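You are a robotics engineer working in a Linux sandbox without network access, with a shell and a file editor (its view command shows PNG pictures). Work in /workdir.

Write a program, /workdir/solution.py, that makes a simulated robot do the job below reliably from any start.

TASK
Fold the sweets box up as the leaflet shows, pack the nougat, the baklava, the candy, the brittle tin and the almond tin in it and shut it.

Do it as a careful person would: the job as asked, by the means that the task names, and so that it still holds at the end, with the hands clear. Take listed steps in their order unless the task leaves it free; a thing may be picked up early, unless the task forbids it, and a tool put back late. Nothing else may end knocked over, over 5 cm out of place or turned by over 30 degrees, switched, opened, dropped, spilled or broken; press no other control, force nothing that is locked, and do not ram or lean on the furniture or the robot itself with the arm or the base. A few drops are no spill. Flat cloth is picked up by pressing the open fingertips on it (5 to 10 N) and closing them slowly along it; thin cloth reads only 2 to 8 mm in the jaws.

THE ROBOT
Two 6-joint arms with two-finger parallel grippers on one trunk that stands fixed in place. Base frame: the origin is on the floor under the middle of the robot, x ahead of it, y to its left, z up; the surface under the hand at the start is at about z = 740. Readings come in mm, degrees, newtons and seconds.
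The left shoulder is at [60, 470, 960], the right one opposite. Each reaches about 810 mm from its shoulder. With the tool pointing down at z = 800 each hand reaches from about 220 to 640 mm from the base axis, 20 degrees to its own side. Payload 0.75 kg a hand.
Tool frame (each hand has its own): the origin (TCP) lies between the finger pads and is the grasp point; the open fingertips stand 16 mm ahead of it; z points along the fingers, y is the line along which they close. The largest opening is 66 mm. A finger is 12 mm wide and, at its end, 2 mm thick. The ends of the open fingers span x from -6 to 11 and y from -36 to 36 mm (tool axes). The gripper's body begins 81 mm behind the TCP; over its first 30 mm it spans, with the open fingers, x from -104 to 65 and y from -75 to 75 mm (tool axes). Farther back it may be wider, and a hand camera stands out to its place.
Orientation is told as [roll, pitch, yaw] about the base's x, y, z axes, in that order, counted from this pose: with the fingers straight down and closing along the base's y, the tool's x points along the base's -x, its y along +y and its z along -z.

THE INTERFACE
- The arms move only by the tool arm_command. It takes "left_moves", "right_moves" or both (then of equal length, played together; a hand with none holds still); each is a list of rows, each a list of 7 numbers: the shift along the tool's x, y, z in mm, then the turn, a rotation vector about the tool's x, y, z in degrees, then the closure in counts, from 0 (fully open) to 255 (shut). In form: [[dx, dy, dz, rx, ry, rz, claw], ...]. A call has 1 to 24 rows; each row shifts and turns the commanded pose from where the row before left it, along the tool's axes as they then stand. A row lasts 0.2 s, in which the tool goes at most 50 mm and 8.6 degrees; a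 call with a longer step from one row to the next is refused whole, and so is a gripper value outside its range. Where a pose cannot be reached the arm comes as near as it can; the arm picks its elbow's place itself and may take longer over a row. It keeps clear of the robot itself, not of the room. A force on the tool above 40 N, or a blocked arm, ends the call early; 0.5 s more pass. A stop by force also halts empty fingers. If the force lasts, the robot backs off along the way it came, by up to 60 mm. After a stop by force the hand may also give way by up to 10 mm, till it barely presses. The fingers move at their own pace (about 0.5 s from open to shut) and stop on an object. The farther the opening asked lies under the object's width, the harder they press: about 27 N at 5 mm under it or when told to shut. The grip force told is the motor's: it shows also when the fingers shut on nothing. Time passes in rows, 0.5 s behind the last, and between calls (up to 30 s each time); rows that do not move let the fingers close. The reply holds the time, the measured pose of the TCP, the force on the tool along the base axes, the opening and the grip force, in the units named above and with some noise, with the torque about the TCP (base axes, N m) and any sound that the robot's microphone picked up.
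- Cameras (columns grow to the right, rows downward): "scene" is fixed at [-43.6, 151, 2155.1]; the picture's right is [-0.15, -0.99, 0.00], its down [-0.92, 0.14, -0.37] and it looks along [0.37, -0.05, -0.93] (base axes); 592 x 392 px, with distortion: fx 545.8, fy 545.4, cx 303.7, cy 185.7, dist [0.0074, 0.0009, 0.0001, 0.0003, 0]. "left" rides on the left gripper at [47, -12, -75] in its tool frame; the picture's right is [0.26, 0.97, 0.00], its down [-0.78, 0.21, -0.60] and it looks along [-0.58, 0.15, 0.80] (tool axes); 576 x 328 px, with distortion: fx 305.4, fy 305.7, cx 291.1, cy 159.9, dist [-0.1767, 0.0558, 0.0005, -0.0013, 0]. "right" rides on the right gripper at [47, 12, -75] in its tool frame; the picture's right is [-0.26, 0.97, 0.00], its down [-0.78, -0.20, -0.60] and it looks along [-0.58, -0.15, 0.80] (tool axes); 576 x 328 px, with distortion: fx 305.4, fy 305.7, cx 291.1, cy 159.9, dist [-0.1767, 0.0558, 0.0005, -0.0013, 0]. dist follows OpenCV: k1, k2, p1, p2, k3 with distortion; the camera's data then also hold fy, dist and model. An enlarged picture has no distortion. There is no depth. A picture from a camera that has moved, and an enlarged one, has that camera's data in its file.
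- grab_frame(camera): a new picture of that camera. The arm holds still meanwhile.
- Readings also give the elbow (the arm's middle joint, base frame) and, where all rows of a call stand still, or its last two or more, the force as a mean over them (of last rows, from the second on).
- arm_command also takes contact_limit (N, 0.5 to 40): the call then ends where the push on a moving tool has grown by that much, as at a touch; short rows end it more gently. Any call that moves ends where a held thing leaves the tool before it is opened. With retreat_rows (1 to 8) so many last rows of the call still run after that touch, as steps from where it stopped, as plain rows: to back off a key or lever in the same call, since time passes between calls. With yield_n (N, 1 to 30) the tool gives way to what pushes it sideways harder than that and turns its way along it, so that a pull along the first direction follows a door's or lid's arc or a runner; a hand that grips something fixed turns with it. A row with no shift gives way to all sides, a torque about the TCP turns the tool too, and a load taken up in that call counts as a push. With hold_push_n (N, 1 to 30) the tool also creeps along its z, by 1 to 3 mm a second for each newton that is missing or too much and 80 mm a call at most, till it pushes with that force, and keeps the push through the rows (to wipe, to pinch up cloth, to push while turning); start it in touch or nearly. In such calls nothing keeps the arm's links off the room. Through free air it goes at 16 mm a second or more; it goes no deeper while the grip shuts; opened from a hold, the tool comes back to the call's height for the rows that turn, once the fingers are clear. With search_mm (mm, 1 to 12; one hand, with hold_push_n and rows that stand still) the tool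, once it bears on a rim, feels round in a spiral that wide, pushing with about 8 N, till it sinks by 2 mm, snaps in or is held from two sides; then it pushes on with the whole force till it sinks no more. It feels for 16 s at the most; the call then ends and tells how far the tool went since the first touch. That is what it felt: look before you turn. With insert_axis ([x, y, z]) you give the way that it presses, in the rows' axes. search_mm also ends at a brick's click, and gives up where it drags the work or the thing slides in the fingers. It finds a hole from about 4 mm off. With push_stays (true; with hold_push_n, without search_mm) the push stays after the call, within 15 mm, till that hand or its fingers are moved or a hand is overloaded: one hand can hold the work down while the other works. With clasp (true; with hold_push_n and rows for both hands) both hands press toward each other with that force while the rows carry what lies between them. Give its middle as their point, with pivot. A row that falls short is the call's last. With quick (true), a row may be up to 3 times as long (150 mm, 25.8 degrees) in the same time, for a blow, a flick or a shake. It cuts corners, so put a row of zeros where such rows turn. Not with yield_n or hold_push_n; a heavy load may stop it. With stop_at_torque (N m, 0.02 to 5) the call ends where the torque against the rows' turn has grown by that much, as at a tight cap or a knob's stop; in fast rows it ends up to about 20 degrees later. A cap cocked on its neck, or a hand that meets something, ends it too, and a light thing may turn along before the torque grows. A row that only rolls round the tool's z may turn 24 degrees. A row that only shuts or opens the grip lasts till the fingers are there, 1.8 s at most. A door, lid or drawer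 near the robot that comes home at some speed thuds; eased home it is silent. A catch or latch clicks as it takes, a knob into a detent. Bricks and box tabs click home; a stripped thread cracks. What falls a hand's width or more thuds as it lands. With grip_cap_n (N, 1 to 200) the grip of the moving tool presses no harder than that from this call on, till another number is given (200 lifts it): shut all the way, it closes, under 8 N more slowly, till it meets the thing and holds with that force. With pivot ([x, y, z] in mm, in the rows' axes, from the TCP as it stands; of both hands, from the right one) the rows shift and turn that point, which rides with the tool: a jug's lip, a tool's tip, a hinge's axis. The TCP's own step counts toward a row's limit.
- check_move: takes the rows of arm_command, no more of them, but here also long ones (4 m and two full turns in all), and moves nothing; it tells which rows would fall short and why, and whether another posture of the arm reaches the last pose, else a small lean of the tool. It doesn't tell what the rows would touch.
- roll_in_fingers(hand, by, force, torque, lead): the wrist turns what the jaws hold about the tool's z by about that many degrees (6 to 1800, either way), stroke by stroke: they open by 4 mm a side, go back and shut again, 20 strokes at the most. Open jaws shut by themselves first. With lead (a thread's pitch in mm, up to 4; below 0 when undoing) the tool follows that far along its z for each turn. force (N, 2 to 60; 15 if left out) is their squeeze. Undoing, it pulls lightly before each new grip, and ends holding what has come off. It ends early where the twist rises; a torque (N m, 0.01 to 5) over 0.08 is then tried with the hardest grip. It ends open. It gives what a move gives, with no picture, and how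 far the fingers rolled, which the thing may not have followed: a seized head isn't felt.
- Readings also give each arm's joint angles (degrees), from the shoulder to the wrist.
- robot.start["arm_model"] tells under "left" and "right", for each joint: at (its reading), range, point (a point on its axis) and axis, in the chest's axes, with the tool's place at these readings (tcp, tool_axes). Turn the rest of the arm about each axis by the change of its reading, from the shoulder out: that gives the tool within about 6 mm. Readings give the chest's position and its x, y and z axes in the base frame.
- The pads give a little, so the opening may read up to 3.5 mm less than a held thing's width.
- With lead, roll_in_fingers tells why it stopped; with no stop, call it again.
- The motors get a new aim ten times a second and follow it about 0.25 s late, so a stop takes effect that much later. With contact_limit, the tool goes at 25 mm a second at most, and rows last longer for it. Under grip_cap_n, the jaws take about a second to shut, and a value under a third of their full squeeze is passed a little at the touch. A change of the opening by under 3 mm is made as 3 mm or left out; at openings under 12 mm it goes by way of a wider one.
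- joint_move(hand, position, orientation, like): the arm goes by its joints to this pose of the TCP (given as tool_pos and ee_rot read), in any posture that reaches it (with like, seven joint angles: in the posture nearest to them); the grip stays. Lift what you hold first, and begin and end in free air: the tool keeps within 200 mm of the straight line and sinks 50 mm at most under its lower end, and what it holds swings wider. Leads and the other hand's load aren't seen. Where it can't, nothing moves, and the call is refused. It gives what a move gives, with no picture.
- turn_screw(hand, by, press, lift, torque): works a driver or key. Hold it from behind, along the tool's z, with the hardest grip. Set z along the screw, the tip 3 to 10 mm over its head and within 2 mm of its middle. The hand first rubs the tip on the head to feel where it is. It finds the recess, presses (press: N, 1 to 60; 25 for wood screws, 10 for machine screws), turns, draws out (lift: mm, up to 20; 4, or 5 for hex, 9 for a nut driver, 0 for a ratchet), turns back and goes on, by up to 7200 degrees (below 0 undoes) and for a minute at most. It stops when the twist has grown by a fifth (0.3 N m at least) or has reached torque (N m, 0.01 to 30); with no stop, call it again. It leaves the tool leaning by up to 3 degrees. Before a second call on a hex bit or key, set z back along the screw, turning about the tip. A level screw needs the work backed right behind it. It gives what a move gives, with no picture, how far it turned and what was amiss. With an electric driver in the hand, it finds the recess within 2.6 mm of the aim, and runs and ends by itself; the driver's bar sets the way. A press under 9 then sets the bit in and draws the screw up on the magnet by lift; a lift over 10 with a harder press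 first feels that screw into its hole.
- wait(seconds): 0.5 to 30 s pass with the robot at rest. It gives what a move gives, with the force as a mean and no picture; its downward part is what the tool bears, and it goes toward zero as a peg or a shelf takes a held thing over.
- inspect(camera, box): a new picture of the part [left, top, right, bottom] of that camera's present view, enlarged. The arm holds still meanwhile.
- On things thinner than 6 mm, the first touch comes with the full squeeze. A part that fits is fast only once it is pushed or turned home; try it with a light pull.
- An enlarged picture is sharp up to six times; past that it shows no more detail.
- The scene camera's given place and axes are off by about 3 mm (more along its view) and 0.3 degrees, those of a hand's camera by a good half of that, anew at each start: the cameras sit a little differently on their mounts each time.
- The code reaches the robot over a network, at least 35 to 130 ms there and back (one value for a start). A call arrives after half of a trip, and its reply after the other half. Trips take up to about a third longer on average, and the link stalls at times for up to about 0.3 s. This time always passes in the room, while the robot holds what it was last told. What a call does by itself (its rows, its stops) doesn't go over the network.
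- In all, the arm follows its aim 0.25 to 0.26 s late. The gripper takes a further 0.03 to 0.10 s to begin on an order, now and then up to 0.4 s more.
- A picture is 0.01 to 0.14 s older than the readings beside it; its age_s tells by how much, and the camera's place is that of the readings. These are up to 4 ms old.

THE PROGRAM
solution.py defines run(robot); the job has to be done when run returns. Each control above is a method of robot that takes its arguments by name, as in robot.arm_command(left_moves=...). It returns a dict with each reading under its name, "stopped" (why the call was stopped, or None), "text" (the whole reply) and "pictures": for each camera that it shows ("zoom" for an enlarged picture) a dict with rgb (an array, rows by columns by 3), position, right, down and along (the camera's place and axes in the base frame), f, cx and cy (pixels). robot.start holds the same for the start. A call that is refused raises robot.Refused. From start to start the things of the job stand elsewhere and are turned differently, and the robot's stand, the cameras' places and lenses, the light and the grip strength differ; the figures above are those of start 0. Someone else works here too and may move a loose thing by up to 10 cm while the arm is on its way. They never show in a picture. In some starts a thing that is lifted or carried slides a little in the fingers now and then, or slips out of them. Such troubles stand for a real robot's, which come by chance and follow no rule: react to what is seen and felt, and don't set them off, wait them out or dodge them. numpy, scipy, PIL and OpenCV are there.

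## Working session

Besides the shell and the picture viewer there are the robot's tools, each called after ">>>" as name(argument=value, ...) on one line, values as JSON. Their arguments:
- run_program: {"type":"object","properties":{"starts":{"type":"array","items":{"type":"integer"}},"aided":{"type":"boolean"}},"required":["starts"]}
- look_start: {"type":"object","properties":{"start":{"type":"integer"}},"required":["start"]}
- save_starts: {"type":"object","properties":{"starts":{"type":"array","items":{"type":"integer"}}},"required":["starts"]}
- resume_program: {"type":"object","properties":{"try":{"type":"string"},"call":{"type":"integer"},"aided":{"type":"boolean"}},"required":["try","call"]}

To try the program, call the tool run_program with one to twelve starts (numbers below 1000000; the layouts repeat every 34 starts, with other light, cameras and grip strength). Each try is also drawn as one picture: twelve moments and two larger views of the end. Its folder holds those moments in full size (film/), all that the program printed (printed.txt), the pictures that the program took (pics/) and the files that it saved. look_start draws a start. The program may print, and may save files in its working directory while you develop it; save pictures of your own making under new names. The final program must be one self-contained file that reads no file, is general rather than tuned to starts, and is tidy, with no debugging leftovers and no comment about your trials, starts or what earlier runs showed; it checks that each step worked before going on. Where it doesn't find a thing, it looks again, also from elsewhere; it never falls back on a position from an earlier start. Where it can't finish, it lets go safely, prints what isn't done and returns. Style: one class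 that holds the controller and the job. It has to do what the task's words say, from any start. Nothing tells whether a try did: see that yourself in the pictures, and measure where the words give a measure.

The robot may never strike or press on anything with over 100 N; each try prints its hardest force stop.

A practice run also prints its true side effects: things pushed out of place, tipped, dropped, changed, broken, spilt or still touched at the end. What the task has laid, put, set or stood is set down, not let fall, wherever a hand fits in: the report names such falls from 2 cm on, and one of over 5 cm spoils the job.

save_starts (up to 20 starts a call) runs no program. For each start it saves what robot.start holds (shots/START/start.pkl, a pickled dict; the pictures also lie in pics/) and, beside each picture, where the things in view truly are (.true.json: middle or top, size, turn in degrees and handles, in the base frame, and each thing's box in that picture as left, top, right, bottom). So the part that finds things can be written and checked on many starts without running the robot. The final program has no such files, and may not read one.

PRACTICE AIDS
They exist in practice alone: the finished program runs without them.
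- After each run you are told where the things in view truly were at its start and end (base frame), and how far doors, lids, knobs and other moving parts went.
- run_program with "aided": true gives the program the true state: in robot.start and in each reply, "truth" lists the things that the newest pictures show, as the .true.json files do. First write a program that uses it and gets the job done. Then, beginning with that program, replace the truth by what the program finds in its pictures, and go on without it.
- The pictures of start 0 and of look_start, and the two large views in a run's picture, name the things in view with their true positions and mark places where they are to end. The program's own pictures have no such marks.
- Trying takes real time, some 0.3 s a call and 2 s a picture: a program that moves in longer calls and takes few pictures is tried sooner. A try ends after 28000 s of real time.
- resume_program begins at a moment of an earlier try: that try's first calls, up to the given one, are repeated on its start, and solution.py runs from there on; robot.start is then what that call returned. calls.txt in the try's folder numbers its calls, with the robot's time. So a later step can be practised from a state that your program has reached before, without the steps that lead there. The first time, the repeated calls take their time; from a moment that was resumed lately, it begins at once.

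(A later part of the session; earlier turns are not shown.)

View /workdir/pics/m.png

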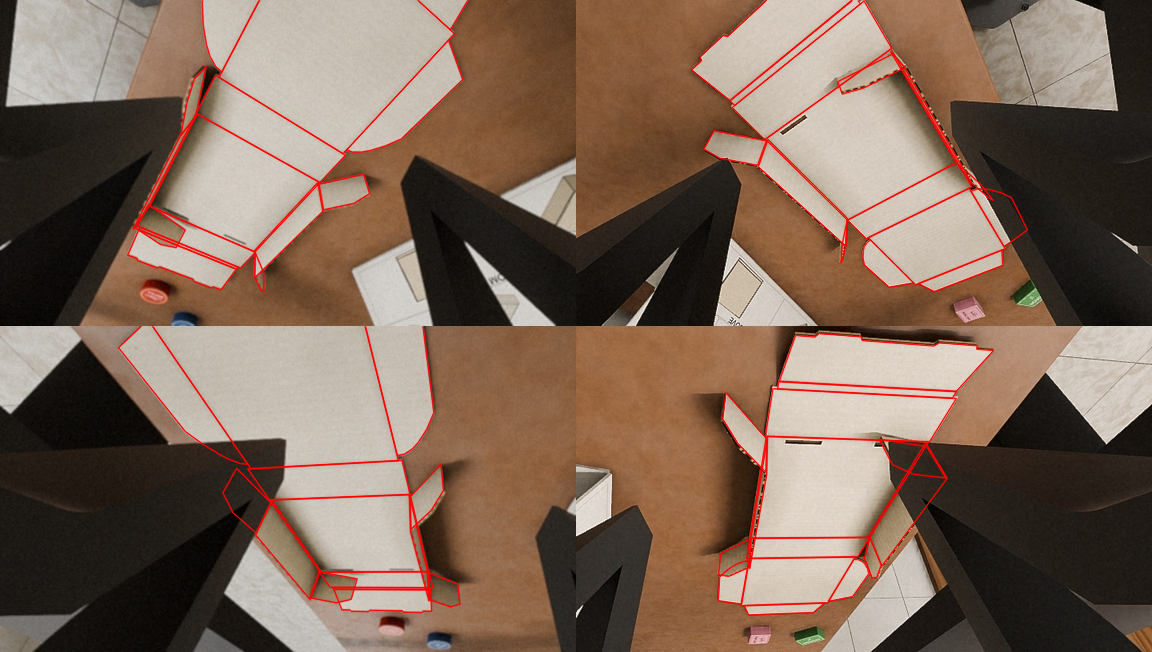

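```bash
cd /workdir; ls; ls dev; wc -l dev/*.py; cat mk.sh; cat dev/head.py dev/ctl.py
```

```text
dev
last.sh
mk.sh
old
pics
runs
shots
solution.py
start0
base.py
cal.pkl
ctl.py
dbg.py
e1.py
ed.py
fit1.py
fit2.py
fit3.py
head.py
hm.py
job.py
kin.py
lg.py
main.py
mock.py
mont.py
off.py
pin.py
piv.py
rect.py
rect2.py
see.py
stops.py
sv.py
sweets.py
t1.py
top.py
top2.py
tq.py
tq2.py
tq3.py
tr.py
vt.py
    30 dev/base.py
   459 dev/ctl.py
    93 dev/dbg.py
     2 dev/e1.py
     5 dev/ed.py
    66 dev/fit1.py
    33 dev/fit2.py
    34 dev/fit3.py
   327 dev/head.py
    15 dev/hm.py
   508 dev/job.py
    68 dev/kin.py
     7 dev/lg.py
   143 dev/main.py
    38 dev/mock.py
    13 dev/mont.py
     6 dev/off.py
    11 dev/pin.py
    12 dev/piv.py
    18 dev/rect.py
    18 dev/rect2.py
   186 dev/see.py
     9 dev/stops.py
    24 dev/sv.py
    84 dev/sweets.py
    11 dev/t1.py
    17 dev/top.py
    13 dev/top2.py
    20 dev/tq.py
    32 dev/tq2.py
    22 dev/tq3.py
    10 dev/tr.py
    26 dev/vt.py
  2360 total
#!/bin/bash
cd /workdir; (for f in head ctl see job sweets main dbg e1; do cat dev/$f.py; done) > solution.py; python3 -c "import ast;ast.parse(open('solution.py').read())"; python3 -m pyflakes solution.py 2>/dev/null | grep -v redefin
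"""Fold a mailer box from its flat blank, pack five sweets in it and shut it.

Lengths are in mm, angles in degrees, forces in N.  The box frame has its origin
on the table under the middle of the floor panel, with y toward the lid.
"""
import re
from collections import namedtuple
from contextlib import suppress
from functools import partial
from itertools import product

import cv2
import numpy as np
from scipy.ndimage import map_coordinates
from scipy.optimize import least_squares
from scipy.spatial.transform import Rotation

HANDS = ("left", "right")
SIDE = {"left": 1, "right": -1}
OTHER = {"left": "right", "right": "left"}
TABLE = 740.0
CARD = 3.0
UP = np.array([0.0, 0.0, 1.0])
GRID = np.arange(0.0, 1500.0, 5.0)

# The arms: links, joint senses and limits, servo stiffness, sag and friction.
SHOULDER = {h: np.array([60.0, 470.0 * SIDE[h], 960.0]) for h in HANDS}
SENSE = {"left": np.array([-1.0, 1, 1, -1, 1, -1]), "right": np.ones(6)}
UPPER_ARM, FOREARM, WRIST = np.array([59.55, 0.0, 300.0]), 300.0, 199.7
FLANGE = np.array([[0.0, 0, 1], [0, 1, 0], [-1, 0, 0]])
DOWN = np.diag([-1.0, 1.0, -1.0])
JOINT_LOW = np.array([-170.0, -100, 14, -165, 10, -170])
JOINT_HIGH = np.array([170.0, 68, 170, 165, 122, 170])
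TRUNK = (182.0, 837.0)
SERVO = np.radians([80.0, 250, 210, 55, 110, 35])
SAG = np.array([0.0, 0.21, 0.07, 1.5, 1.5, 4.0])
PLAY = np.array([0.28, 0.70, 0.52, 0.05, 0.10, 0.30])
TIP = np.array([3.0, 0.0, 16.0])
OPEN = 66.0
BITE = 13.0

# A hand as balls (x, y, distance behind the fingertips, radius); a finger's y counts from its inner face.
FINGER = np.array([(k * x, y, h, r) for x, y, h, r in (
    (2.5, 1.7, 3, 2.3), (4.5, 3.3, 10, 3), (6.5, 5.6, 20, 4), (8.5, 8.4, 32, 5.5), (11.5, 11.6, 46, 7.3),
    (14.5, 15.3, 62, 9.5), (13, 16.5, 78, 12)) for k in (1, -1)])
BODY = np.array([(x, y, 101, 15) for x in (-9, 14) for y in range(-63, 64, 21)] + [
    (50, 12, 95, 16), (30, 12, 100, 12), (-97, 0, 131, 33), (-60, 0, 127, 30), (-9, 0, 131, 32),
    (0, 0, 175, 44), (0, 0, 216, 46)], float)
LOAD = np.array([(x, y, 3, 16) for x in (-12, 12) for y in (-16, 16)], float)

# The blank: for each panel its parent, a point and the axis of its crease, and its outline.
PANELS = {
    "floor": (None, None, None, [(84, -84), (84, 84), (-84, 84), (-84, -84)]),
    "front": ("floor", (0, -84), (-1, 0), [(85, -134), (85, -84), (-85, -84), (-85, -134)]),
    "rim": ("front", (0, -134), (-1, 0), [(81, -141), (81, -134), (-81, -134), (-81, -141)]),
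    "inner": ("rim", (0, -141), (-1, 0), [
        (-78.2, -189.8), (-64, -189.8), (-61.8, -193), (-30.8, -193), (-28.3, -189.8), (28.3, -189.8),
        (30.8, -193), (61.8, -193), (64, -189.8), (78.2, -189.8), (80.7, -141), (-80.7, -141)]),
    "back": ("floor", (0, 84), (1, 0), [(84, 84), (84, 134.3), (-84, 134.3), (-84, 84)]),
    "lid": ("back", (0, 134.3), (1, 0), [(80.3, 134.3), (80.3, 292.5), (-80.3, 292.5), (-80.3, 134.3)]),
    "flap": ("lid", (0, 292.5), (1, 0), [(74.7, 292.5), (63, 334.2), (-63, 334.2), (-74.7, 292.5)]),
}
for _s in (1, -1):
    for _name, _parent, _point, _axis, _outline in (
            ("side", "floor", (84, 0), (0, -_s), [(84, -81.6), (134, -81.6), (134, 81.6), (84, 81.6)]),
            ("front ear", ("side", _s), (0, -81), (-1, 0),
             [(87.5, -141.3), (122, -141.3), (131.8, -121.5), (131.8, -81.6), (87.5, -81.6)]),
            ("back ear", ("side", _s), (0, 81), (1, 0),
             [(87.5, 81.6), (131.8, 81.6), (131.8, 117.5), (122, 138), (87.5, 138)]),
            ("wing", "lid", (79.5, 0), (0, -_s), [
                (80.3, 141), (87.6, 142.3), (96.6, 148.3), (103.5, 156), (113.2, 170.3), (121.3, 187),
                (121.3, 269.5), (80.3, 286)])):
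        PANELS[_name, _s] = (_parent, (_point[0] * _s, _point[1]), _axis, [(x * _s, y) for x, y in _outline][::_s])

FRONT_EARS = (("front ear", 1), ("front ear", -1))
RIM = (0.0, -80.0, 53.5)

# How front wall, rim and inner wall share the turn as they are rolled over.
ROLL = np.array([(0, 0, 0), (0, 0, 18), (11, 8, 31), (24, 10, 36), (86, 10, 36), (90, 12, 40), (90, 13, 77),
                 (90, 18, 107), (90, 23, 123), (90, 58, 122), (90, 90, 122)], float)

# The sweets in the order of packing: the hand on their side, their size, and their place across the box.
Sweet = namedtuple("Sweet", "hand size round slot")
SWEETS = {
    "nougat": Sweet("left", (55, 40, 20), False, -48),
    "baklava": Sweet("left", (50, 42, 21), False, 0),
    "candy": Sweet("left", (56, 36, 20), False, 46),
    "brittle tin": Sweet("right", (50, 50, 20), True, -31),
    "almond tin": Sweet("right", (50, 50, 20), True, 31),
}

# One moment of a fold: where the hand is, how it pushes and with which finger, and how the card then stands.
Step = namedtuple("Step", "pose opening force finger folds")


class Failed(Exception):
    """A step of the job could not be done."""


def turn(axis, angle):
    """Rotation about the x, y or z axis (0, 1, 2)."""
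    c, s = np.cos(np.radians(angle)), np.sin(np.radians(angle))
    i, j = (axis + 1) % 3, (axis + 2) % 3
    R = np.eye(3)
    R[i, i], R[i, j], R[j, i], R[j, j] = c, -s, s, c
    return R


def spin(vector):
    return cv2.Rodrigues(np.radians(np.asarray(vector, float)))[0]


def spin_of(R):
    return Rotation.from_matrix(R).as_rotvec(degrees=True)


def frame(R=None, p=(0, 0, 0)):
    M = np.eye(4)
    M[:3, :3], M[:3, 3] = np.eye(3) if R is None else R, p
    return M


def inverse(M):
    return frame(M[:3, :3].T, -M[:3, :3].T @ M[:3, 3])


def carry(M, points):
    return np.asarray(points, float) @ M[:3, :3].T + M[:3, 3]


def blend(A, B, t):
    R = A[:3, :3] @ spin(t * spin_of(A[:3, :3].T @ B[:3, :3]))
    return frame(R, A[:3, 3] + t * (B[:3, 3] - A[:3, 3]))


def unit(v):
    return np.asarray(v, float) / np.linalg.norm(v)


def wrap(angle):
    return (angle + 180) % 360 - 180


def lean(heading, tilt, roll=0.0):
    """Fingers leaning by tilt from straight down toward heading, rolled about themselves."""
    return turn(2, heading) @ turn(1, -tilt) @ DOWN @ turn(2, roll)


def axes(z, y):
    """Orientation whose fingers point along z and close as nearly along y as they can."""
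    z = unit(z)
    y = unit(y - z * np.dot(y, z))
    return np.c_[np.cross(y, z), y, z]


def sin(angle):
    return np.sin(np.radians(angle))


def cos(angle):
    return np.cos(np.radians(angle))


def title(panel):
    return panel if isinstance(panel, str) else f"{'right' if panel[1] > 0 else 'left'} {panel[0]}"


def on_table(place, height=0.0):
    return frame(turn(2, place[2]), (place[0], place[1], TABLE + height))


def arm_chain(hand, q):
    """Pose of the TCP, and each joint's axis and a point on it."""
    q = q * SENSE[hand]
    R1 = turn(2, q[0])
    R2 = R1 @ turn(1, q[1])
    R3 = R2 @ turn(1, q[2] - 90)
    R5 = R3 @ turn(0, q[3]) @ turn(1, q[4])
    elbow = SHOULDER[hand] + R2 @ UPPER_ARM
    wrist = elbow + FOREARM * R3[:, 0]
    axes = np.array([UP, R1[:, 1], R1[:, 1], R3[:, 0], R5[:, 1], R5[:, 0]]) * SENSE[hand][:, None]
    points = np.array([SHOULDER[hand], SHOULDER[hand], elbow, wrist, wrist, wrist])
    return frame(R5 @ turn(0, q[5]) @ FLANGE, wrist + WRIST * R5[:, 0]), axes, points


def arm_angles(hand, M):
    """Joint angles that put the TCP at M; out of reach, the elbow comes out straight."""
    R = M[:3, :3] @ FLANGE.T
    w = M[:3, 3] - WRIST * R[:, 0] - SHOULDER[hand]
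    upper, d = np.linalg.norm(UPPER_ARM), np.linalg.norm(w)
    crook = np.arctan2(UPPER_ARM[0], UPPER_ARM[2])
    at_shoulder = np.arccos(np.clip((upper ** 2 + d ** 2 - FOREARM ** 2) / (2 * upper * d), -1, 1))
    at_elbow = np.arccos(np.clip((upper ** 2 + FOREARM ** 2 - d ** 2) / (2 * upper * FOREARM), -1, 1))
    q = np.degrees([np.arctan2(w[1], w[0]), np.arccos(w[2] / d) - at_shoulder - crook, np.pi - at_elbow + crook])
    W = (turn(2, q[0]) @ turn(1, q[1] + q[2] - 90)).T @ R
    wrist = [np.arctan2(W[1, 0], -W[2, 0]), np.arccos(np.clip(W[0, 0], -1, 1)), np.arctan2(W[0, 1], W[0, 2])]
    return np.r_[q, np.degrees(wrist)] * SENSE[hand]


def joint_loads(hand, q, force):
    """Torques (N m) at the joints from the arm's weight, and from a force (x, y, z[, aside]) at the fingertips."""
    M, axes, points = arm_chain(hand, q)
    shoulder, elbow, wrist = points[1:4]
    masses = ((0.8, 0.6 * elbow + 0.4 * shoulder, 2), (0.32, 0.65 * elbow + 0.35 * wrist, 3),
              (0.41, 0.15 * elbow + 0.85 * wrist, 4), (0.12, wrist + 45 * M[:3, 2], 5),
              (0.45, carry(M, (-8, 0, -95)), 6))
    weight = np.zeros(6)
    for mass, at, joints in masses:
        weight[:joints] += (np.cross(at - points, -9.81e-3 * mass * UP) * axes).sum(1)[:joints]
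    at = carry(M, TIP + (0, sum(force[3:]), 0))
    return weight, (np.cross(at - points, force[:3]) * axes).sum(1) / 1000


def hand_balls(hand, M, opening, load=None):
    """Balls (centre, radius, distance behind the fingertips) that cover a hand at M, its load and its forearm."""
    finger = FINGER + (0, opening / 2, 0, 0)
    balls = np.r_[finger, finger * (1, -1, 1, 1), BODY * (1, -SIDE[hand], 1, 1), LOAD[:4 if load else 0]]
    elbow, wrist = arm_chain(hand, arm_angles(hand, M @ frame(p=-TIP)))[2][2:4]
    arm = np.c_[np.linspace(wrist, elbow, 7)[1:], np.full((6, 2), (36, 300))]
    return np.r_[np.c_[carry(M, balls[:, :3] * (1, 1, -1)), balls[:, 3], balls[:, 2]], arm]


def room_between(a, b):
    """Least gap between two sets of balls; near the fingertips a gap counts for more."""
    gap = np.linalg.norm(a[:, None, :3] - b[:, :3], axis=2) - a[:, 3:4] - b[:, 3]
    return (gap * np.maximum(1, 70 / (np.maximum(a[:, 4:], b[:, 4]) + 20))).min()


def trunk_gap(balls):
    return (np.linalg.norm(np.maximum(balls[:, (0, 2)] - TRUNK, 0), axis=1) - balls[:, 3]).min(keepdims=True)


def panel_frames(folds):
    """For each panel, the map from the flat blank to the box frame."""
    frames = {}
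    for name, (parent, point, axis, _) in PANELS.items():
        if parent is None:
            frames[name] = np.eye(4)
        else:
            R, p = spin(np.r_[axis, 0] * folds.get(name, 0.0)), np.r_[point, CARD / 2]
            frames[name] = frames[parent] @ frame(R, p - R @ p)
    return frames


def cut_edges(spacing):
    """Points along the blank's outer cut edges, as (panel, point, outward normal)."""
    shapes = [np.float32(panel[3]) for panel in PANELS.values()]
    found = []
    for name, shape in zip(PANELS, shapes):
        for a, b in zip(shape, np.roll(shape, -1, 0)):
            length = np.linalg.norm(b - a)
            along, count = (b - a) / length, max(1, int(length / spacing))
            normal = np.array([along[1], -along[0]], float)
            for s in 2 + (np.arange(count) + 0.5) / count * (length - 4) if length > 8 else ():
                p = a + along * s
                if all(cv2.pointPolygonTest(other, tuple(p + 6 * normal), True) < -2 for other in shapes):
                    found.append((name, np.r_[p, CARD], np.r_[normal, 0]))
    return found


def project(picture, camera, points):
    """Pixels of points seen from the camera pose, and whether they fall inside the picture."""
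    X = (np.asarray(points, float) - camera[:3, 3]) @ camera[:3, :3]
    depth = np.maximum(X[..., 2], 1e-3)
    x, y = X[..., 0] / depth, X[..., 1] / depth
    r2 = np.minimum(x * x + y * y, 4)
    k1, k2, p1, p2, k3 = picture.get("dist", np.zeros(5))
    gain = 1 + r2 * (k1 + r2 * (k2 + r2 * k3))
    u = (x * gain + 2 * p1 * x * y + p2 * (r2 + 2 * x * x)) * picture["f"] + picture["cx"]
    v = (y * gain + 2 * p2 * x * y + p1 * (r2 + 2 * y * y)) * picture.get("fy", picture["f"]) + picture["cy"]
    rows, columns = picture["rgb"].shape[:2]
    return np.stack([u, v], -1), (X[..., 2] > 20) & (u > 2) & (u < columns - 3) & (v > 2) & (v < rows - 3)


def sample(image, pixels):
    return map_coordinates(image, [pixels[..., 1], pixels[..., 0]], order=1, mode="nearest")


def given_camera(picture):
    U, _, V = np.linalg.svd(np.c_[picture["right"], picture["down"], picture["along"]])
    return frame(U @ V, picture["position"])



def outline_points(spacing):
    """Points round every panel of the flat blank: the panel's number, the point and the outward normal."""
    found = []
    for number, panel in enumerate(PANELS.values()):
        shape = np.array(panel[3], float)
        for a, b in zip(shape, np.roll(shape, -1, 0)):
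            count, along = int(np.linalg.norm(b - a) / spacing + 0.3), unit(b - a)
            found += [(number, *(a + (b - a) * (k + 0.5) / count), 0, along[1], -along[0], 0) for k in range(count)]
    found = np.array(found)
    return found[:, 0].astype(int), found[:, 1:4], found[:, 4:]


def panel_chart():
    """The flat blank as a chart of panel numbers, two cells to the mm, with its origin at cell 400, 400."""
    chart = np.full((1100, 800), -1, np.int32)
    for number, panel in enumerate(PANELS.values()):
        cv2.fillPoly(chart, [np.int32(np.round(np.array(panel[3]) * 2 + 400))], number)
    return chart


OWNER, POINTS, NORMALS = outline_points(7)
CHART = panel_chart()
CUT = CHART[tuple(np.int32((POINTS + 1.2 * NORMALS) * 2 + 400.5).T[1::-1])] < 0


def frames_at(place, folds):
    return on_table(place) @ np.array(list(panel_frames(folds).values()))


def placed(frames, index, points):
    """Where points of the outline lie in the base frame."""
    return np.einsum("nij,nj->ni", frames[OWNER[index], :3, :3], points) + frames[OWNER[index], :3, 3]


def first_hit(frames, eye, targets):
    """How far behind each target the ray from the eye first meets a panel, and which panel that is."""
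    R, rays = frames[:, :3, :3], targets - eye
    origin, way = np.einsum("pji,pj->pi", R, eye - frames[:, :3, 3])[:, None], rays @ R
    t = (CARD / 2 - origin[..., 2]) / (way[..., 2] + 1e-9)
    cell = np.clip((origin[..., :2] + t[..., None] * way[..., :2]) * 2 + 400.5, 0, (799, 1099)).astype(int)
< truncated lines 405-594 >
...:
            raise Failed(f"the {hand} hand has no way to where it has to go")
        return best

    def travel(self, hand, M, opening, **how):
        room, path = self.route(hand, M, opening, **how)
        if room < 5: print('tight route', hand, round(room, 1))  #dev
        self.follow(**{hand: path})

    def balls(self, hand):
        return hand_balls(hand, self.pose(hand), self.width(hand))

    def back_off(self, M, distance):
        return frame(p=distance * unit(UP - M[:3, 2])) @ M

    def anchor(self):
        """Make the commanded poses known by small moves to poses given outright."""
        for hand in HANDS:
            M = frame(p=10 * UP) @ self.read_pose(hand)
            angles = Rotation.from_matrix(M[:3, :3] @ DOWN).as_euler("xyz", degrees=True)
            self.call("joint_move", hand=hand, position=M[:3, 3].tolist(), orientation=angles.tolist(),
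                      like=self.reply[hand + "_joint angles"])
            self.command[hand], self.goal[hand] = M, self.pose(hand)
        self.adrift = False

    def lookout(self, hand, aside=False):
        """Where a hand waits with its camera on the box: near the trunk, or out at its side."""
        target = np.clip(carry(self.box(), (0, 45, 0)), (400, -60, 0), (430, 60, np.inf))
        if aside:
            return self.viewpoint(hand, target, 490, lean(-112 * SIDE[hand], 22))
        return self.viewpoint(hand, target, 440, lean(-70 * SIDE[hand], 6))

    def step_aside(self):
        """Take both hands out to their sides."""
        paths = {h: self.swing(h, self.lookout(h, True), OPEN, 150) for h in HANDS}
        self.follow(**{h: path + path[-1:] for h, path in paths.items()})

    def spread_arms(self):
        self.follow(**{h: self.swing(h, frame(lean(-45 * SIDE[h], 0), (320, 370 * SIDE[h], 960)), OPEN, 0)
                       for h in HANDS})

    def withdraw(self):
        """Let go of whatever the hands touch and draw them back."""
        for hand in sorted(HANDS, key=lambda h: np.linalg.norm(self.push[h])):
            for _ in range(3):
                M = self.pose(hand)
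                if M[2, 3] > TABLE + 150 and not self.push[hand].any():
                    break
                try:
                    self.goal[hand], self.push[hand] = M, np.zeros(3)
                    self.move(hand, opening=min(OPEN, self.width(hand) + 30), grip=200, rest=2)
                    self.move(hand, M @ frame(p=(0, 0, -30)), self.back_off(M, 75), step=12)
                    break
                except Failed:
                    continue

    def stand_by(self):
        """Bring both hands to their lookouts."""
        routes = {h: self.route(h, self.lookout(h), OPEN)[0] for h in HANDS}
        for hand in sorted(HANDS, key=lambda h: -routes[h]):
            if np.linalg.norm((inverse(self.lookout(hand)) @ self.goal[hand] - np.eye(4)) * (90, 90, 90, 1)) > 25:
                self.travel(hand, self.back_off(self.lookout(hand), 10), self.opening(hand))
                self.move(hand, self.lookout(hand), opening=OPEN, grip=200, rest=1)
        if self.adrift:
            self.anchor()

    # ------------------------------------------------------------------ the cameras

    def view_of(self, name, picture):
        """A picture with the motor angles under which it was taken."""
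        view = dict(picture, name=name, rgb=np.asarray(picture["rgb"]), given=given_camera(picture))
        if name in HANDS:
            view["q"] = arm_angles(name, view["given"] @ inverse(self.mount[name]))
        colour = cv2.GaussianBlur(view["rgb"].astype(np.float32), (0, 0), 0.7)
        view["red"], view["blue"] = colour[..., 0], colour[..., 2]
        return view

    def look(self, name, box=None):
        if box is None:
            return self.view_of(name, self.call("grab_frame", camera=name)["pictures"][name])
        return self.view_of(name, self.call("inspect", camera=name, box=box)["pictures"]["zoom"])

    def camera(self, view, errors=None):
        """True pose of the camera of a view."""
        name = view["name"]
        errors = self.errors[name] if errors is None else errors
        seat = view["given"] if name == "scene" else self.tcp_at(name, view["q"], errors) @ self.mount[name]
        return seat @ frame(spin(errors[-3:]), errors[-6:-3])

    def box(self):
        return on_table(self.place)

    @staticmethod
    def card_and_table(view):
        """How much each pixel looks like pale card, and like the brown table."""
        ratio = view["blue"] / (view["red"] + 1)
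        return (np.clip((ratio - 0.58) * 8, 0, 1) * np.clip((view["red"] - 60) / 40, 0, 1),
                np.clip((0.68 - ratio) * 8, 0, 1) * np.clip((view["red"] - 30) / 25, 0, 1))

    def flat_edges(self):
        B = self.box()
        return carry(B, [e[1] for e in self.edges]), np.array([e[2] for e in self.edges]) @ B[:3, :3].T

    def find_rim(self, view, camera, points, normals, reach):
        """Where card meets table near the projected points: which were found, their pixels and normals."""
        pixels, seen = project(view, camera, points)
        tangent = project(view, camera, points + np.cross(normals, UP))[0] - pixels
        across = tangent[:, ::-1] * [-1, 1] / (np.linalg.norm(tangent, axis=1, keepdims=True) + 1e-9)
        across *= np.sign((across * (project(view, camera, points + normals)[0] - pixels)).sum(1))[:, None]
        offsets = np.arange(-reach - 3, reach + 3.1, 0.5)
        line = pixels[:, None] + offsets[:, None] * across[:, None]
        blue, red = sample(view["blue"], line), sample(view["red"], line)
        drop = blue[:, 4:-8] - blue[:, 8:-4]
        likely = (red[:, 12:] > 35) & (blue[:, 12:] < 0.72 * red[:, 12:]) & (blue[:, :-12] > 0.66 * red[:, :-12])
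        i, k = np.arange(len(points)), (drop * likely)[:, 1:-1].argmax(1) + 1
        a, b, c = drop[i, k - 1], drop[i, k], drop[i, k + 1]
        offset = offsets[6:-6][k] + 0.5 * np.clip(0.5 * (a - c) / np.minimum(a - 2 * b + c, -1e-3), -1, 1)
        found = seen & likely[i, k] & (b > 0.15 * blue[i, k])
        return found, (pixels + offset[:, None] * across)[found], across[found]

    def match_blank(self, view, spread):
        """Pixels of the flat blank's rim in a view whose camera may be turned by up to spread degrees."""
        points, normals = self.flat_edges()
        camera = self.camera(view)
        card, table = (cv2.GaussianBlur(m, (0, 0), 2) for m in self.card_and_table(view))
        pivot, grid = camera @ frame(p=(0, 0, 60)), np.linspace(-spread, spread, 2 * int(spread) + 1)

        def score(C):
            (inner, seen), (outer, _) = project(view, C, points - 4 * normals), project(view, C, points + 4 * normals)
            return (sample(card, inner) * sample(table, outer) * seen).sum()

        camera = max((pivot @ frame(spin((a, b, c))) @ inverse(pivot) @ camera
                      for a in grid for b in grid for c in grid[::2]), key=score)
        for reach in (12, 8, 5, 3, 3):
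            found, pixels, across = self.find_rim(view, camera, points, normals, reach)
            if found.sum() < 25:
                return None

            def misfit(x):
                at = project(view, camera @ frame(spin(x[3:]), x[:3]), points[found])[0]
                return np.r_[((at - pixels) * across).sum(1), x[:3] / 30, x[3:] / 5]

            fit = least_squares(misfit, np.zeros(6), loss="cauchy", f_scale=reach / 6)
            camera = camera @ frame(spin(fit.x[3:]), fit.x[:3])
        close = abs(fit.fun[:-6]) < 1.2
        if close.sum() < max(25, 0.6 * len(close)):
            return None
        return view, np.flatnonzero(found)[close], pixels[close], across[close]

    def adjust(self, matches):
        """Fit the blank's place and the errors of arms and cameras to all matched views."""
        arm = np.r_[1.0, 0.7, 0.7, 3, 1, 2.5, 3, 3, 3, 0.5, 0.5, 0.2, 1, 1, 2.5, 0.2, 0.2, 0.2]
        scale = np.r_[arm, arm, 3, 3, 5, 0.3, 0.3, 0.3, 300, 300, 300]
        place, rim = self.place.copy(), np.array([e[1] for e in self.edges])

        def unpack(x):
            x = x * scale
            return {"left": x[:18], "right": x[18:36], "scene": x[36:42]}, place + x[42:]

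        def misfit(x):
            errors, at = unpack(x)
            parts = [x]
            for view, index, pixels, across in matches:
                seen = project(view, self.camera(view, errors[view["name"]]), carry(on_table(at), rim[index]))[0]
                parts.append(((seen - pixels) * across).sum(1) / 1.5)
            return np.concatenate(parts)

        start = np.r_[self.errors["left"], self.errors["right"], self.errors["scene"], 0, 0, 0] / scale
        fit = least_squares(misfit, start, x_scale="jac", max_nfev=15)
        self.errors, self.place = unpack(fit.x)
        return 1.5 * np.sqrt(np.mean(fit.fun[len(start):] ** 2))

    def search_blank(self, views):
        """The blank's place from views of the table: the best match of its rim and its face."""
        cell = 4.0
        xs, ys = np.arange(-150, 1000, cell), np.arange(-600, 600, cell)
        ground = np.stack([*np.meshgrid(xs, ys, indexing="ij"), np.full((len(xs), len(ys)), TABLE + CARD)], -1)
        card, table = np.zeros((2,) + ground.shape[:2], np.float32)
        for view in views:
            pixels, seen = project(view, self.camera(view), ground)
            weight = seen * (1.0 if view["name"] == "scene" else 0.35)
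            for total, mask in zip((card, table), self.card_and_table(view)):
                total += sample(mask, pixels) * weight
        rim = np.array([e[1][:2] + 8 * e[2][:2] for e in self.edges])
        best, half = (-np.inf, None), 90
        for yaw in range(-180, 180, 3):
            R = turn(2, yaw)[:2, :2]
            face, ring = np.zeros((2, 2 * half + 1, 2 * half + 1), np.float32)
            for panel in PANELS.values():
                cv2.fillPoly(face, [np.int32(np.round(np.array(panel[3]) @ R.T / cell + half))[:, ::-1]], 1.0)
            for i, j in np.int32(np.round(rim @ R.T / cell + half)):
                cv2.circle(ring, (int(j), int(i)), 2, 1.0, -1)
            ring *= 1 - face
            score = (cv2.matchTemplate(card - 1.5 * table, face / face.sum(), cv2.TM_CCORR)
                     + cv2.matchTemplate(table - 0.5 * card, ring / ring.sum(), cv2.TM_CCORR))
            i, j = np.unravel_index(score.argmax(), score.shape)
            best = max(best, (score[i, j], (xs[i + half], ys[j + half], yaw)))
        return np.array(best[1], float), best[0]

    def viewpoint(self, hand, target, distance, R):
        """Pose of the fingertips with orientation R from which the camera faces target."""
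        mount = self.mount[hand]
        at = target - R @ mount[:3, :3] @ unit((-0.14 * SIDE[hand], -0.1, 1)) * distance
        return frame(R, at - R @ (mount[:3, 3] - TIP))

    def survey_poses(self, hand, count=6):
        """Poses that see much of the blank's rim and differ widely in every joint."""
        points, _ = self.flat_edges()
        picture = self.lenses[hand]
        free = cv2.erode(np.uint8(self.finger_mask(hand) == 0), np.ones((9, 9), np.uint8)).astype(np.float32)
        random, options = np.random.default_rng(0), []
        for _ in range(1500):
            R = lean(-60 * SIDE[hand] + random.uniform(-90, 90), random.uniform(0, 35), random.uniform(-180, 180))
            target = carry(self.box(), (random.uniform(-100, 100), random.uniform(-150, 280), 0))
            M = self.viewpoint(hand, target, random.uniform(220, 340), R)
            x, y, z = M[:3, 3]
            if z < TABLE + 75 or not 290 < x < 500 or y * SIDE[hand] < -60 or self.margin(hand, M) < 12:
                continue
            pixels, seen = project(picture, M @ frame(p=-TIP) @ self.mount[hand], points)
            options.append(((sample(free, pixels) * seen).sum(), self.solve(hand, M), M))
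        options = sorted(options, key=lambda o: -o[0])[:max(count, len(options) // 2)]
        chosen, scale = options[:1], np.array([15, 12, 20, 20, 20, 110])
        while len(chosen) < min(count, len(options)):
            chosen.append(max(options, key=lambda o: o[0] * min(np.linalg.norm((o[1] - c[1]) / scale) for c in chosen)))
        return [c[2] for c in sorted(chosen, key=lambda c: -c[1][5])]

    def finger_mask(self, hand):
        """Where the open fingers stand in a hand's picture."""
        return np.uint8(np.asarray(self.lenses[hand]["rgb"]).max(2) < 70)

    def calibrate(self):
        """Find the blank, then learn from views of it how arms and cameras truly stand."""
        views = [self.view_of(name, picture) for name, picture in self.lenses.items()]
        self.anchor()
        self.spread_arms()
        views.append(self.look("scene"))
        self.place, score = self.search_blank(views)
        print("blank", self.place, score)  #dev
        matches = [m for m in [self.match_blank(views[-1], 0)] if m]
        if matches:
            self.adjust(matches)
        for hand in HANDS:
            for M in self.survey_poses(hand):
                path = self.swing(hand, M, OPEN, 75)
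                self.follow(**{hand: path + path[-1:] * 2})
                known = sum(m[0]["name"] == hand for m in matches)
                views.append(self.look(hand))
                match = self.match_blank(views[-1], 6 if known < 2 else 2)
                if match:
                    matches.append(match)
                    misfit = self.adjust(matches)
            self.spread_arms()
        print("calibrated", [m[0]["name"][0] for m in matches], round(misfit, 2), self.place)  #dev
        self.measure_table(views)

    def measure_table(self, views):
        """Map the bare table top, and find its near edge and how far it is clear beyond the blank."""
        ground = np.stack([*np.meshgrid(GRID, GRID - 750, indexing="ij"), np.full((len(GRID),) * 2, TABLE)], -1)
        bare = np.zeros(ground.shape[:2], np.uint8)
        for view in views:
            pixels, seen = project(view, self.camera(view), ground)
            bare |= seen & (sample(self.card_and_table(view)[1], pixels) > 0.8)
        for panel in PANELS.values():
            outline = carry(self.box(), np.c_[panel[3], np.zeros(len(panel[3]))])[:, :2] + (0, 750)
            cv2.fillPoly(bare, [np.int32(outline[:, ::-1] / GRID[1] + 0.5)], 2)
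        self.bare = cv2.morphologyEx(np.uint8(bare > 0), cv2.MORPH_CLOSE, np.ones((3, 3), np.uint8))
        beside = abs(GRID - 750) < 450
        top = ((bare == 1)[:, beside].sum(1) / (bare != 2)[:, beside].sum(1)) > 0.4
        clear = self.bare[:, abs(GRID - 740) < 200].mean(1) > 0.95
        middle = int(self.place[0] / GRID[1])
        self.near_edge = min(GRID[np.flatnonzero(~top[:middle])[-1] + 1], self.place[0] - 120)
        self.far_edge = max(GRID[middle + np.flatnonzero(~clear[middle:])[0]] - 5, self.place[0] + 140, 610)
        print("table", self.near_edge, self.far_edge); cv2.imwrite('bare.png', bare[::-1, ::-1] * 120)  #dev
```

```bash
cd /workdir; cat dev/see.py
```

```text
    # ------------------------------------------------------------------ watching the box

    def close_up(self, name, points):
        """An enlarged picture of the part of a camera's view that holds the points."""
        picture = self.lenses[name]
        if name == "scene":
            camera = given_camera(picture)
        else:
            camera = self.pose(name) @ frame(p=-TIP) @ self.mount[name]
        size = np.array(picture["rgb"].shape[1::-1], float)
        pixels = np.clip(project(picture, camera, points)[0], 0, size)
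        half = size / 2 * np.clip(((np.ptp(pixels, axis=0) + 24) / size).max(), 1 / 5, 0.98)
        middle = np.clip((pixels.min(0) + pixels.max(0)) / 2, half, size - half)
        return self.look(name, np.r_[middle - half, middle + half].astype(int).tolist())

    def corners(self, folds):
        return np.vstack([carry(self.box() @ F, np.c_[PANELS[name][3], np.zeros(len(PANELS[name][3]))])
                          for name, F in panel_frames(folds).items()])

    def prepare(self, view):
        """Add to a view its camera, its colours against those of the card, and where fingers hide the scene."""
        colour = cv2.GaussianBlur(view["rgb"].astype(np.float32), (0, 0), 0.6) + 1
        view["camera"] = self.camera(view)
        pixels, seen = project(view, view["camera"], self.corners(self.folds))
        x, y, w, h = cv2.boundingRect(np.int32(pixels[seen]))
        near = colour[y:y + h, x:x + w].reshape(-1, 3)
        near = near[(near[:, 1] > 0.8 * near[:, 0]) & (near[:, 1] < 1.25 * near[:, 0]) & (near[:, 2] > 60)]
        colour /= np.percentile(near, 65, axis=0) if len(near) else 200
        red, green, blue = np.moveaxis(colour, 2, 0)
        dark = np.uint8((colour.max(2) < 0.36) & (blue > 0.8 * red))
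        hidden = cv2.dilate(cv2.erode(dark, np.ones((6, 6), np.uint8)), np.ones((13, 13), np.uint8))
        card = np.clip(np.minimum((green / red - 0.77) / 0.1, (1.2 - green / red) / 0.1), 0, 1)
        view.update(tone=colour @ np.float32((0.1, 0.4, 0.5)), card=card * np.clip((green - 0.12) / 0.15, 0, 1), clear=1.0 - hidden)
        return view

    @staticmethod
    def shown(view, frames):
        """The edges that a view should show: their points on the blank, pixels, directions off the card, weights."""
        eye, R = view["camera"][:3, 3], frames[OWNER, :3, :3]
        side = np.sign(((eye - frames[:, :3, 3]) * frames[:, :3, 2]).sum(1))[:, None]
        faces, lift = frames[:, :3, 2] * side, UP * CARD / 2 * side[OWNER]
        points = placed(frames, slice(None), POINTS + UP * CARD / 2)
        ray = (points - eye) / np.linalg.norm(points - eye, axis=1, keepdims=True)
        out = np.einsum("nij,nj->ni", R, NORMALS)
        along = np.cross(R[:, :, 2], out)
        aside = np.cross(along, ray) * -side[OWNER]
        aside /= np.linalg.norm(aside, axis=1, keepdims=True)
        behind, panel = first_hit(frames, eye, points + 3.5 * aside)
        steep, cut_face = -(faces[OWNER] * ray).sum(1), CUT * np.clip(-3 * (faces[OWNER] * aside).sum(1) - 0.6, 0, 1)
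        flush = ((faces[panel] * faces[OWNER]).sum(1) > 0.9) & (behind * steep < 6)
        bare, over_card = np.isinf(behind), np.isfinite(behind) & (behind > 3) & ~flush
        weight = np.r_[(bare + 0.7 * over_card) * np.clip(8 * steep - 0.4, 0, 1), 0.7 * over_card * cut_face]
        keep = np.flatnonzero(weight > 0)
        index, sense = keep % len(OWNER), np.where(keep < len(OWNER), 1, -1)[:, None]
        local = POINTS[index] + UP * CARD / 2 + lift[index] * sense
        points = placed(frames, index, local)
        (pixels, ahead), (seen, _) = project(view, view["camera"], np.stack([points, points + along[index]]))
        across = (ahead - pixels)[:, ::-1] * (-1, 1) * side[OWNER[index]] * sense
        length = np.linalg.norm(across, axis=1) + 1e-9
        return [part[seen] for part in (index, local, pixels, across / length[:, None], weight[keep] * length)]

    @staticmethod
    def edginess(view, pixels, across, span):
        """How sharply card ends at the pixels, and whether they are in plain sight."""
        def read(key, steps):
            at = np.float32(pixels + steps * span * across).reshape(-1, len(across), 2)
            return cv2.remap(view[key], at, None, cv2.INTER_LINEAR, borderMode=cv2.BORDER_REPLICATE)

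        far_in, inner, outer, far_out = (read("tone", k) for k in (-3, -1, 1, 3))
        drop = inner - outer
        slope = np.minimum(abs(far_in - inner), abs(outer - far_out))
        strength = (np.maximum(drop, -0.5 * drop) - slope) / (0.4 + 0.6 * np.maximum(inner, outer))
        return np.maximum(strength, 0) * read("card", -1.5), read("clear", 0)

    def likeness(self, views, folds):
        """For each panel, how well it explains the views at these angles, and how much of it they should show."""
        frames, total = frames_at(self.place, folds), np.zeros((2, len(PANELS)))
        for view in views:
            index, _, pixels, across, weight = self.shown(view, frames)
            if len(index):
                strength, clear = (part[0] for part in self.edginess(view, pixels, across, 1.5))
                total += [np.bincount(OWNER[index], weight * clear * k, len(PANELS)) for k in (np.tanh(strength / 0.2), 1)]
        return total

    def shift_box(self, views, reach, step, turns):
        """Search round the box's place for where its edges fit best."""
        grid, best = np.arange(-reach, reach + 0.1, step), (-np.inf, None)
        shifts = np.array([(x, y, 0) for x, y in product(grid, grid)])
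        for angle in turns:
            place, score = self.place + (0, 0, angle), -np.linalg.norm(shifts, axis=1) / 20
            frames = frames_at(place, self.folds)
            for view in views:
                index, local, _, across, weight = (part[::2] for part in self.shown(view, frames))
                if len(index):
                    pixels, seen = project(view, view["camera"], placed(frames, index, local) + shifts[:, None])
                    strength, clear = self.edginess(view, pixels, across, max(1.5, 0.55 * step))
                    score = score + (weight * clear * seen * (np.tanh(strength / 0.3) - 0.2)).sum(1)
            best = max(best, (score.max(), place + shifts[score.argmax()]), key=lambda b: b[0])
        self.place = best[1]

    def try_angles(self, views, options):
        """Take the best of the options, each a change to the angles of some panels."""
        def merit(option):
            found, expected = self.likeness(views, {**self.folds, **option}).sum(1)
            return found - 0.35 * expected - min(12, sum(abs(a - self.folds[n]) for n, a in option.items()) / 2)

        self.folds.update(max([{}] + options, key=merit))

    def refine(self, views, reach):
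        """Fit place and angles to the edges within reach pixels."""
        names = [name for name in list(PANELS)[1:] if self.folds[name] or self.folds[PANELS[name][0]]]
        offsets, matches = np.arange(-reach, reach + 0.1, 0.5), []
        for view in views:
            index, local, pixels, across, weight = self.shown(view, frames_at(self.place, self.folds))
            if len(index):
                strength, clear = self.edginess(view, pixels + offsets[:, None, None] * across, across, 1.0)
                likely = strength * np.exp(-(offsets / reach) ** 2 / 2)[:, None]
                i, k = np.arange(len(index)), likely[1:-1].argmax(0) + 1
                a, b, c = strength[k - 1, i], strength[k, i], strength[k + 1, i]
                at = offsets[k] + 0.5 * np.clip(0.5 * (a - c) / np.minimum(a - 2 * b + c, -1e-4), -1, 1)
                weight *= clear.min(0) * np.clip((b - 0.04) / 0.2, 0, 1) * (b >= np.maximum(a, c))
                matches.append((view, index, local, pixels + at[:, None] * across, across, np.sqrt(weight)))
        start = np.r_[self.place, [self.folds[name] for name in names], np.zeros(3 * len(matches))]
        scale = np.r_[10, 10, 5, np.full(len(names), 1.0), np.tile((0.04, 0.04, 0.1), len(matches))]

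        def misfit(x):
            parts, frames = [(x - start) / scale], frames_at(x[:3], dict(zip(names, x[3:])))
            for match, (*tilt, bloom) in zip(matches, x[3 + len(names):].reshape(-1, 3)):
                view, index, local, pixels, across, weight = match
                seen = project(view, view["camera"] @ frame(spin((*tilt, 0))), placed(frames, index, local))[0]
                miss = ((seen - pixels) * across).sum(1) + bloom
                parts.append(weight * miss / (1 + (3 * miss / reach) ** 2) ** 0.35)
            return np.concatenate(parts)

        x = least_squares(misfit, start, x_scale=scale, max_nfev=6).x
        self.place, self.folds = x[:3], {**self.folds, **dict(zip(names, x[3:]))}

    def options(self, name):
        """The angles at which a panel, with those that hang on it, may be found."""
        if name == "front":
            return [{"front": a, "rim": b / 8, "inner": b} for a in range(0, 96, 4) for b in range(0, 130, 4)]
        if name == "back":
            return [{"back": a, "lid": b - a} for a in range(0, 100, 4) for b in np.arange(a - 9, a + 100, 1.5)]
        if name[0] == "side" and self.folds["front ear", name[1]] < 15:
            return [{name: a, ("front ear", name[1]): b, ("back ear", name[1]): b}
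                    for a in range(0, 112, 2) for b in (0, -12, -24)]
        if name == "inner" and self.folds["front"] > 20:
            return [{"rim": a, "inner": b} for a in range(0, 96, 8) for b in range(0, 140, 4)]
        return [{name: a} for a in range(-64 * ("ear" in name[0]), 126, 2)]

    def track(self, views, moved):
        """Bring place and angles up to date with the views; tells the share of the outline that fits."""
        self.shift_box(views, 6, 1.5, np.arange(-2, 2.1, 0.5))
        for name in moved:
            self.try_angles(views, self.options(name))
        for reach in (5, 3):
            self.refine(views, reach)
        for number, name in enumerate(PANELS):
            found, expected = self.likeness(views, self.folds)[:, number]
            if name not in ("floor", "rim") and found < 0.55 * expected - 5:
                self.try_angles(views, self.options(name) if name != "lid" else self.options("back"))
        for reach in (4, 2.5):
            self.refine(views, reach)
        found, expected = self.likeness(views, self.folds).sum(1)
        return found / (expected + 1)

    def observe(self, moved=()):
        """Look at the box from four sides, and bring its place and angles up to date."""
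        points, views = np.r_[self.corners(self.folds), self.corners({})], []
        for go in (self.stand_by, self.step_aside):
            go()
            views += [self.prepare(self.close_up(hand, points)) for hand in HANDS]
        self.views = views
        self.locate(views, moved)

    def locate(self, views, moved):
        place, folds = self.place, self.folds
        for reach, step, turns in ((15, 2.5, range(-5, 6)), (130, 6, range(-44, 45, 4))):
            self.place, self.folds = place, dict(folds)
            self.shift_box(views, reach, step, turns)
            share = self.track(views, moved)
            print(f'  share {share:.2f}')  #dev
            if share > 0.45:
                return
        raise Failed("the box cannot be made out")
```

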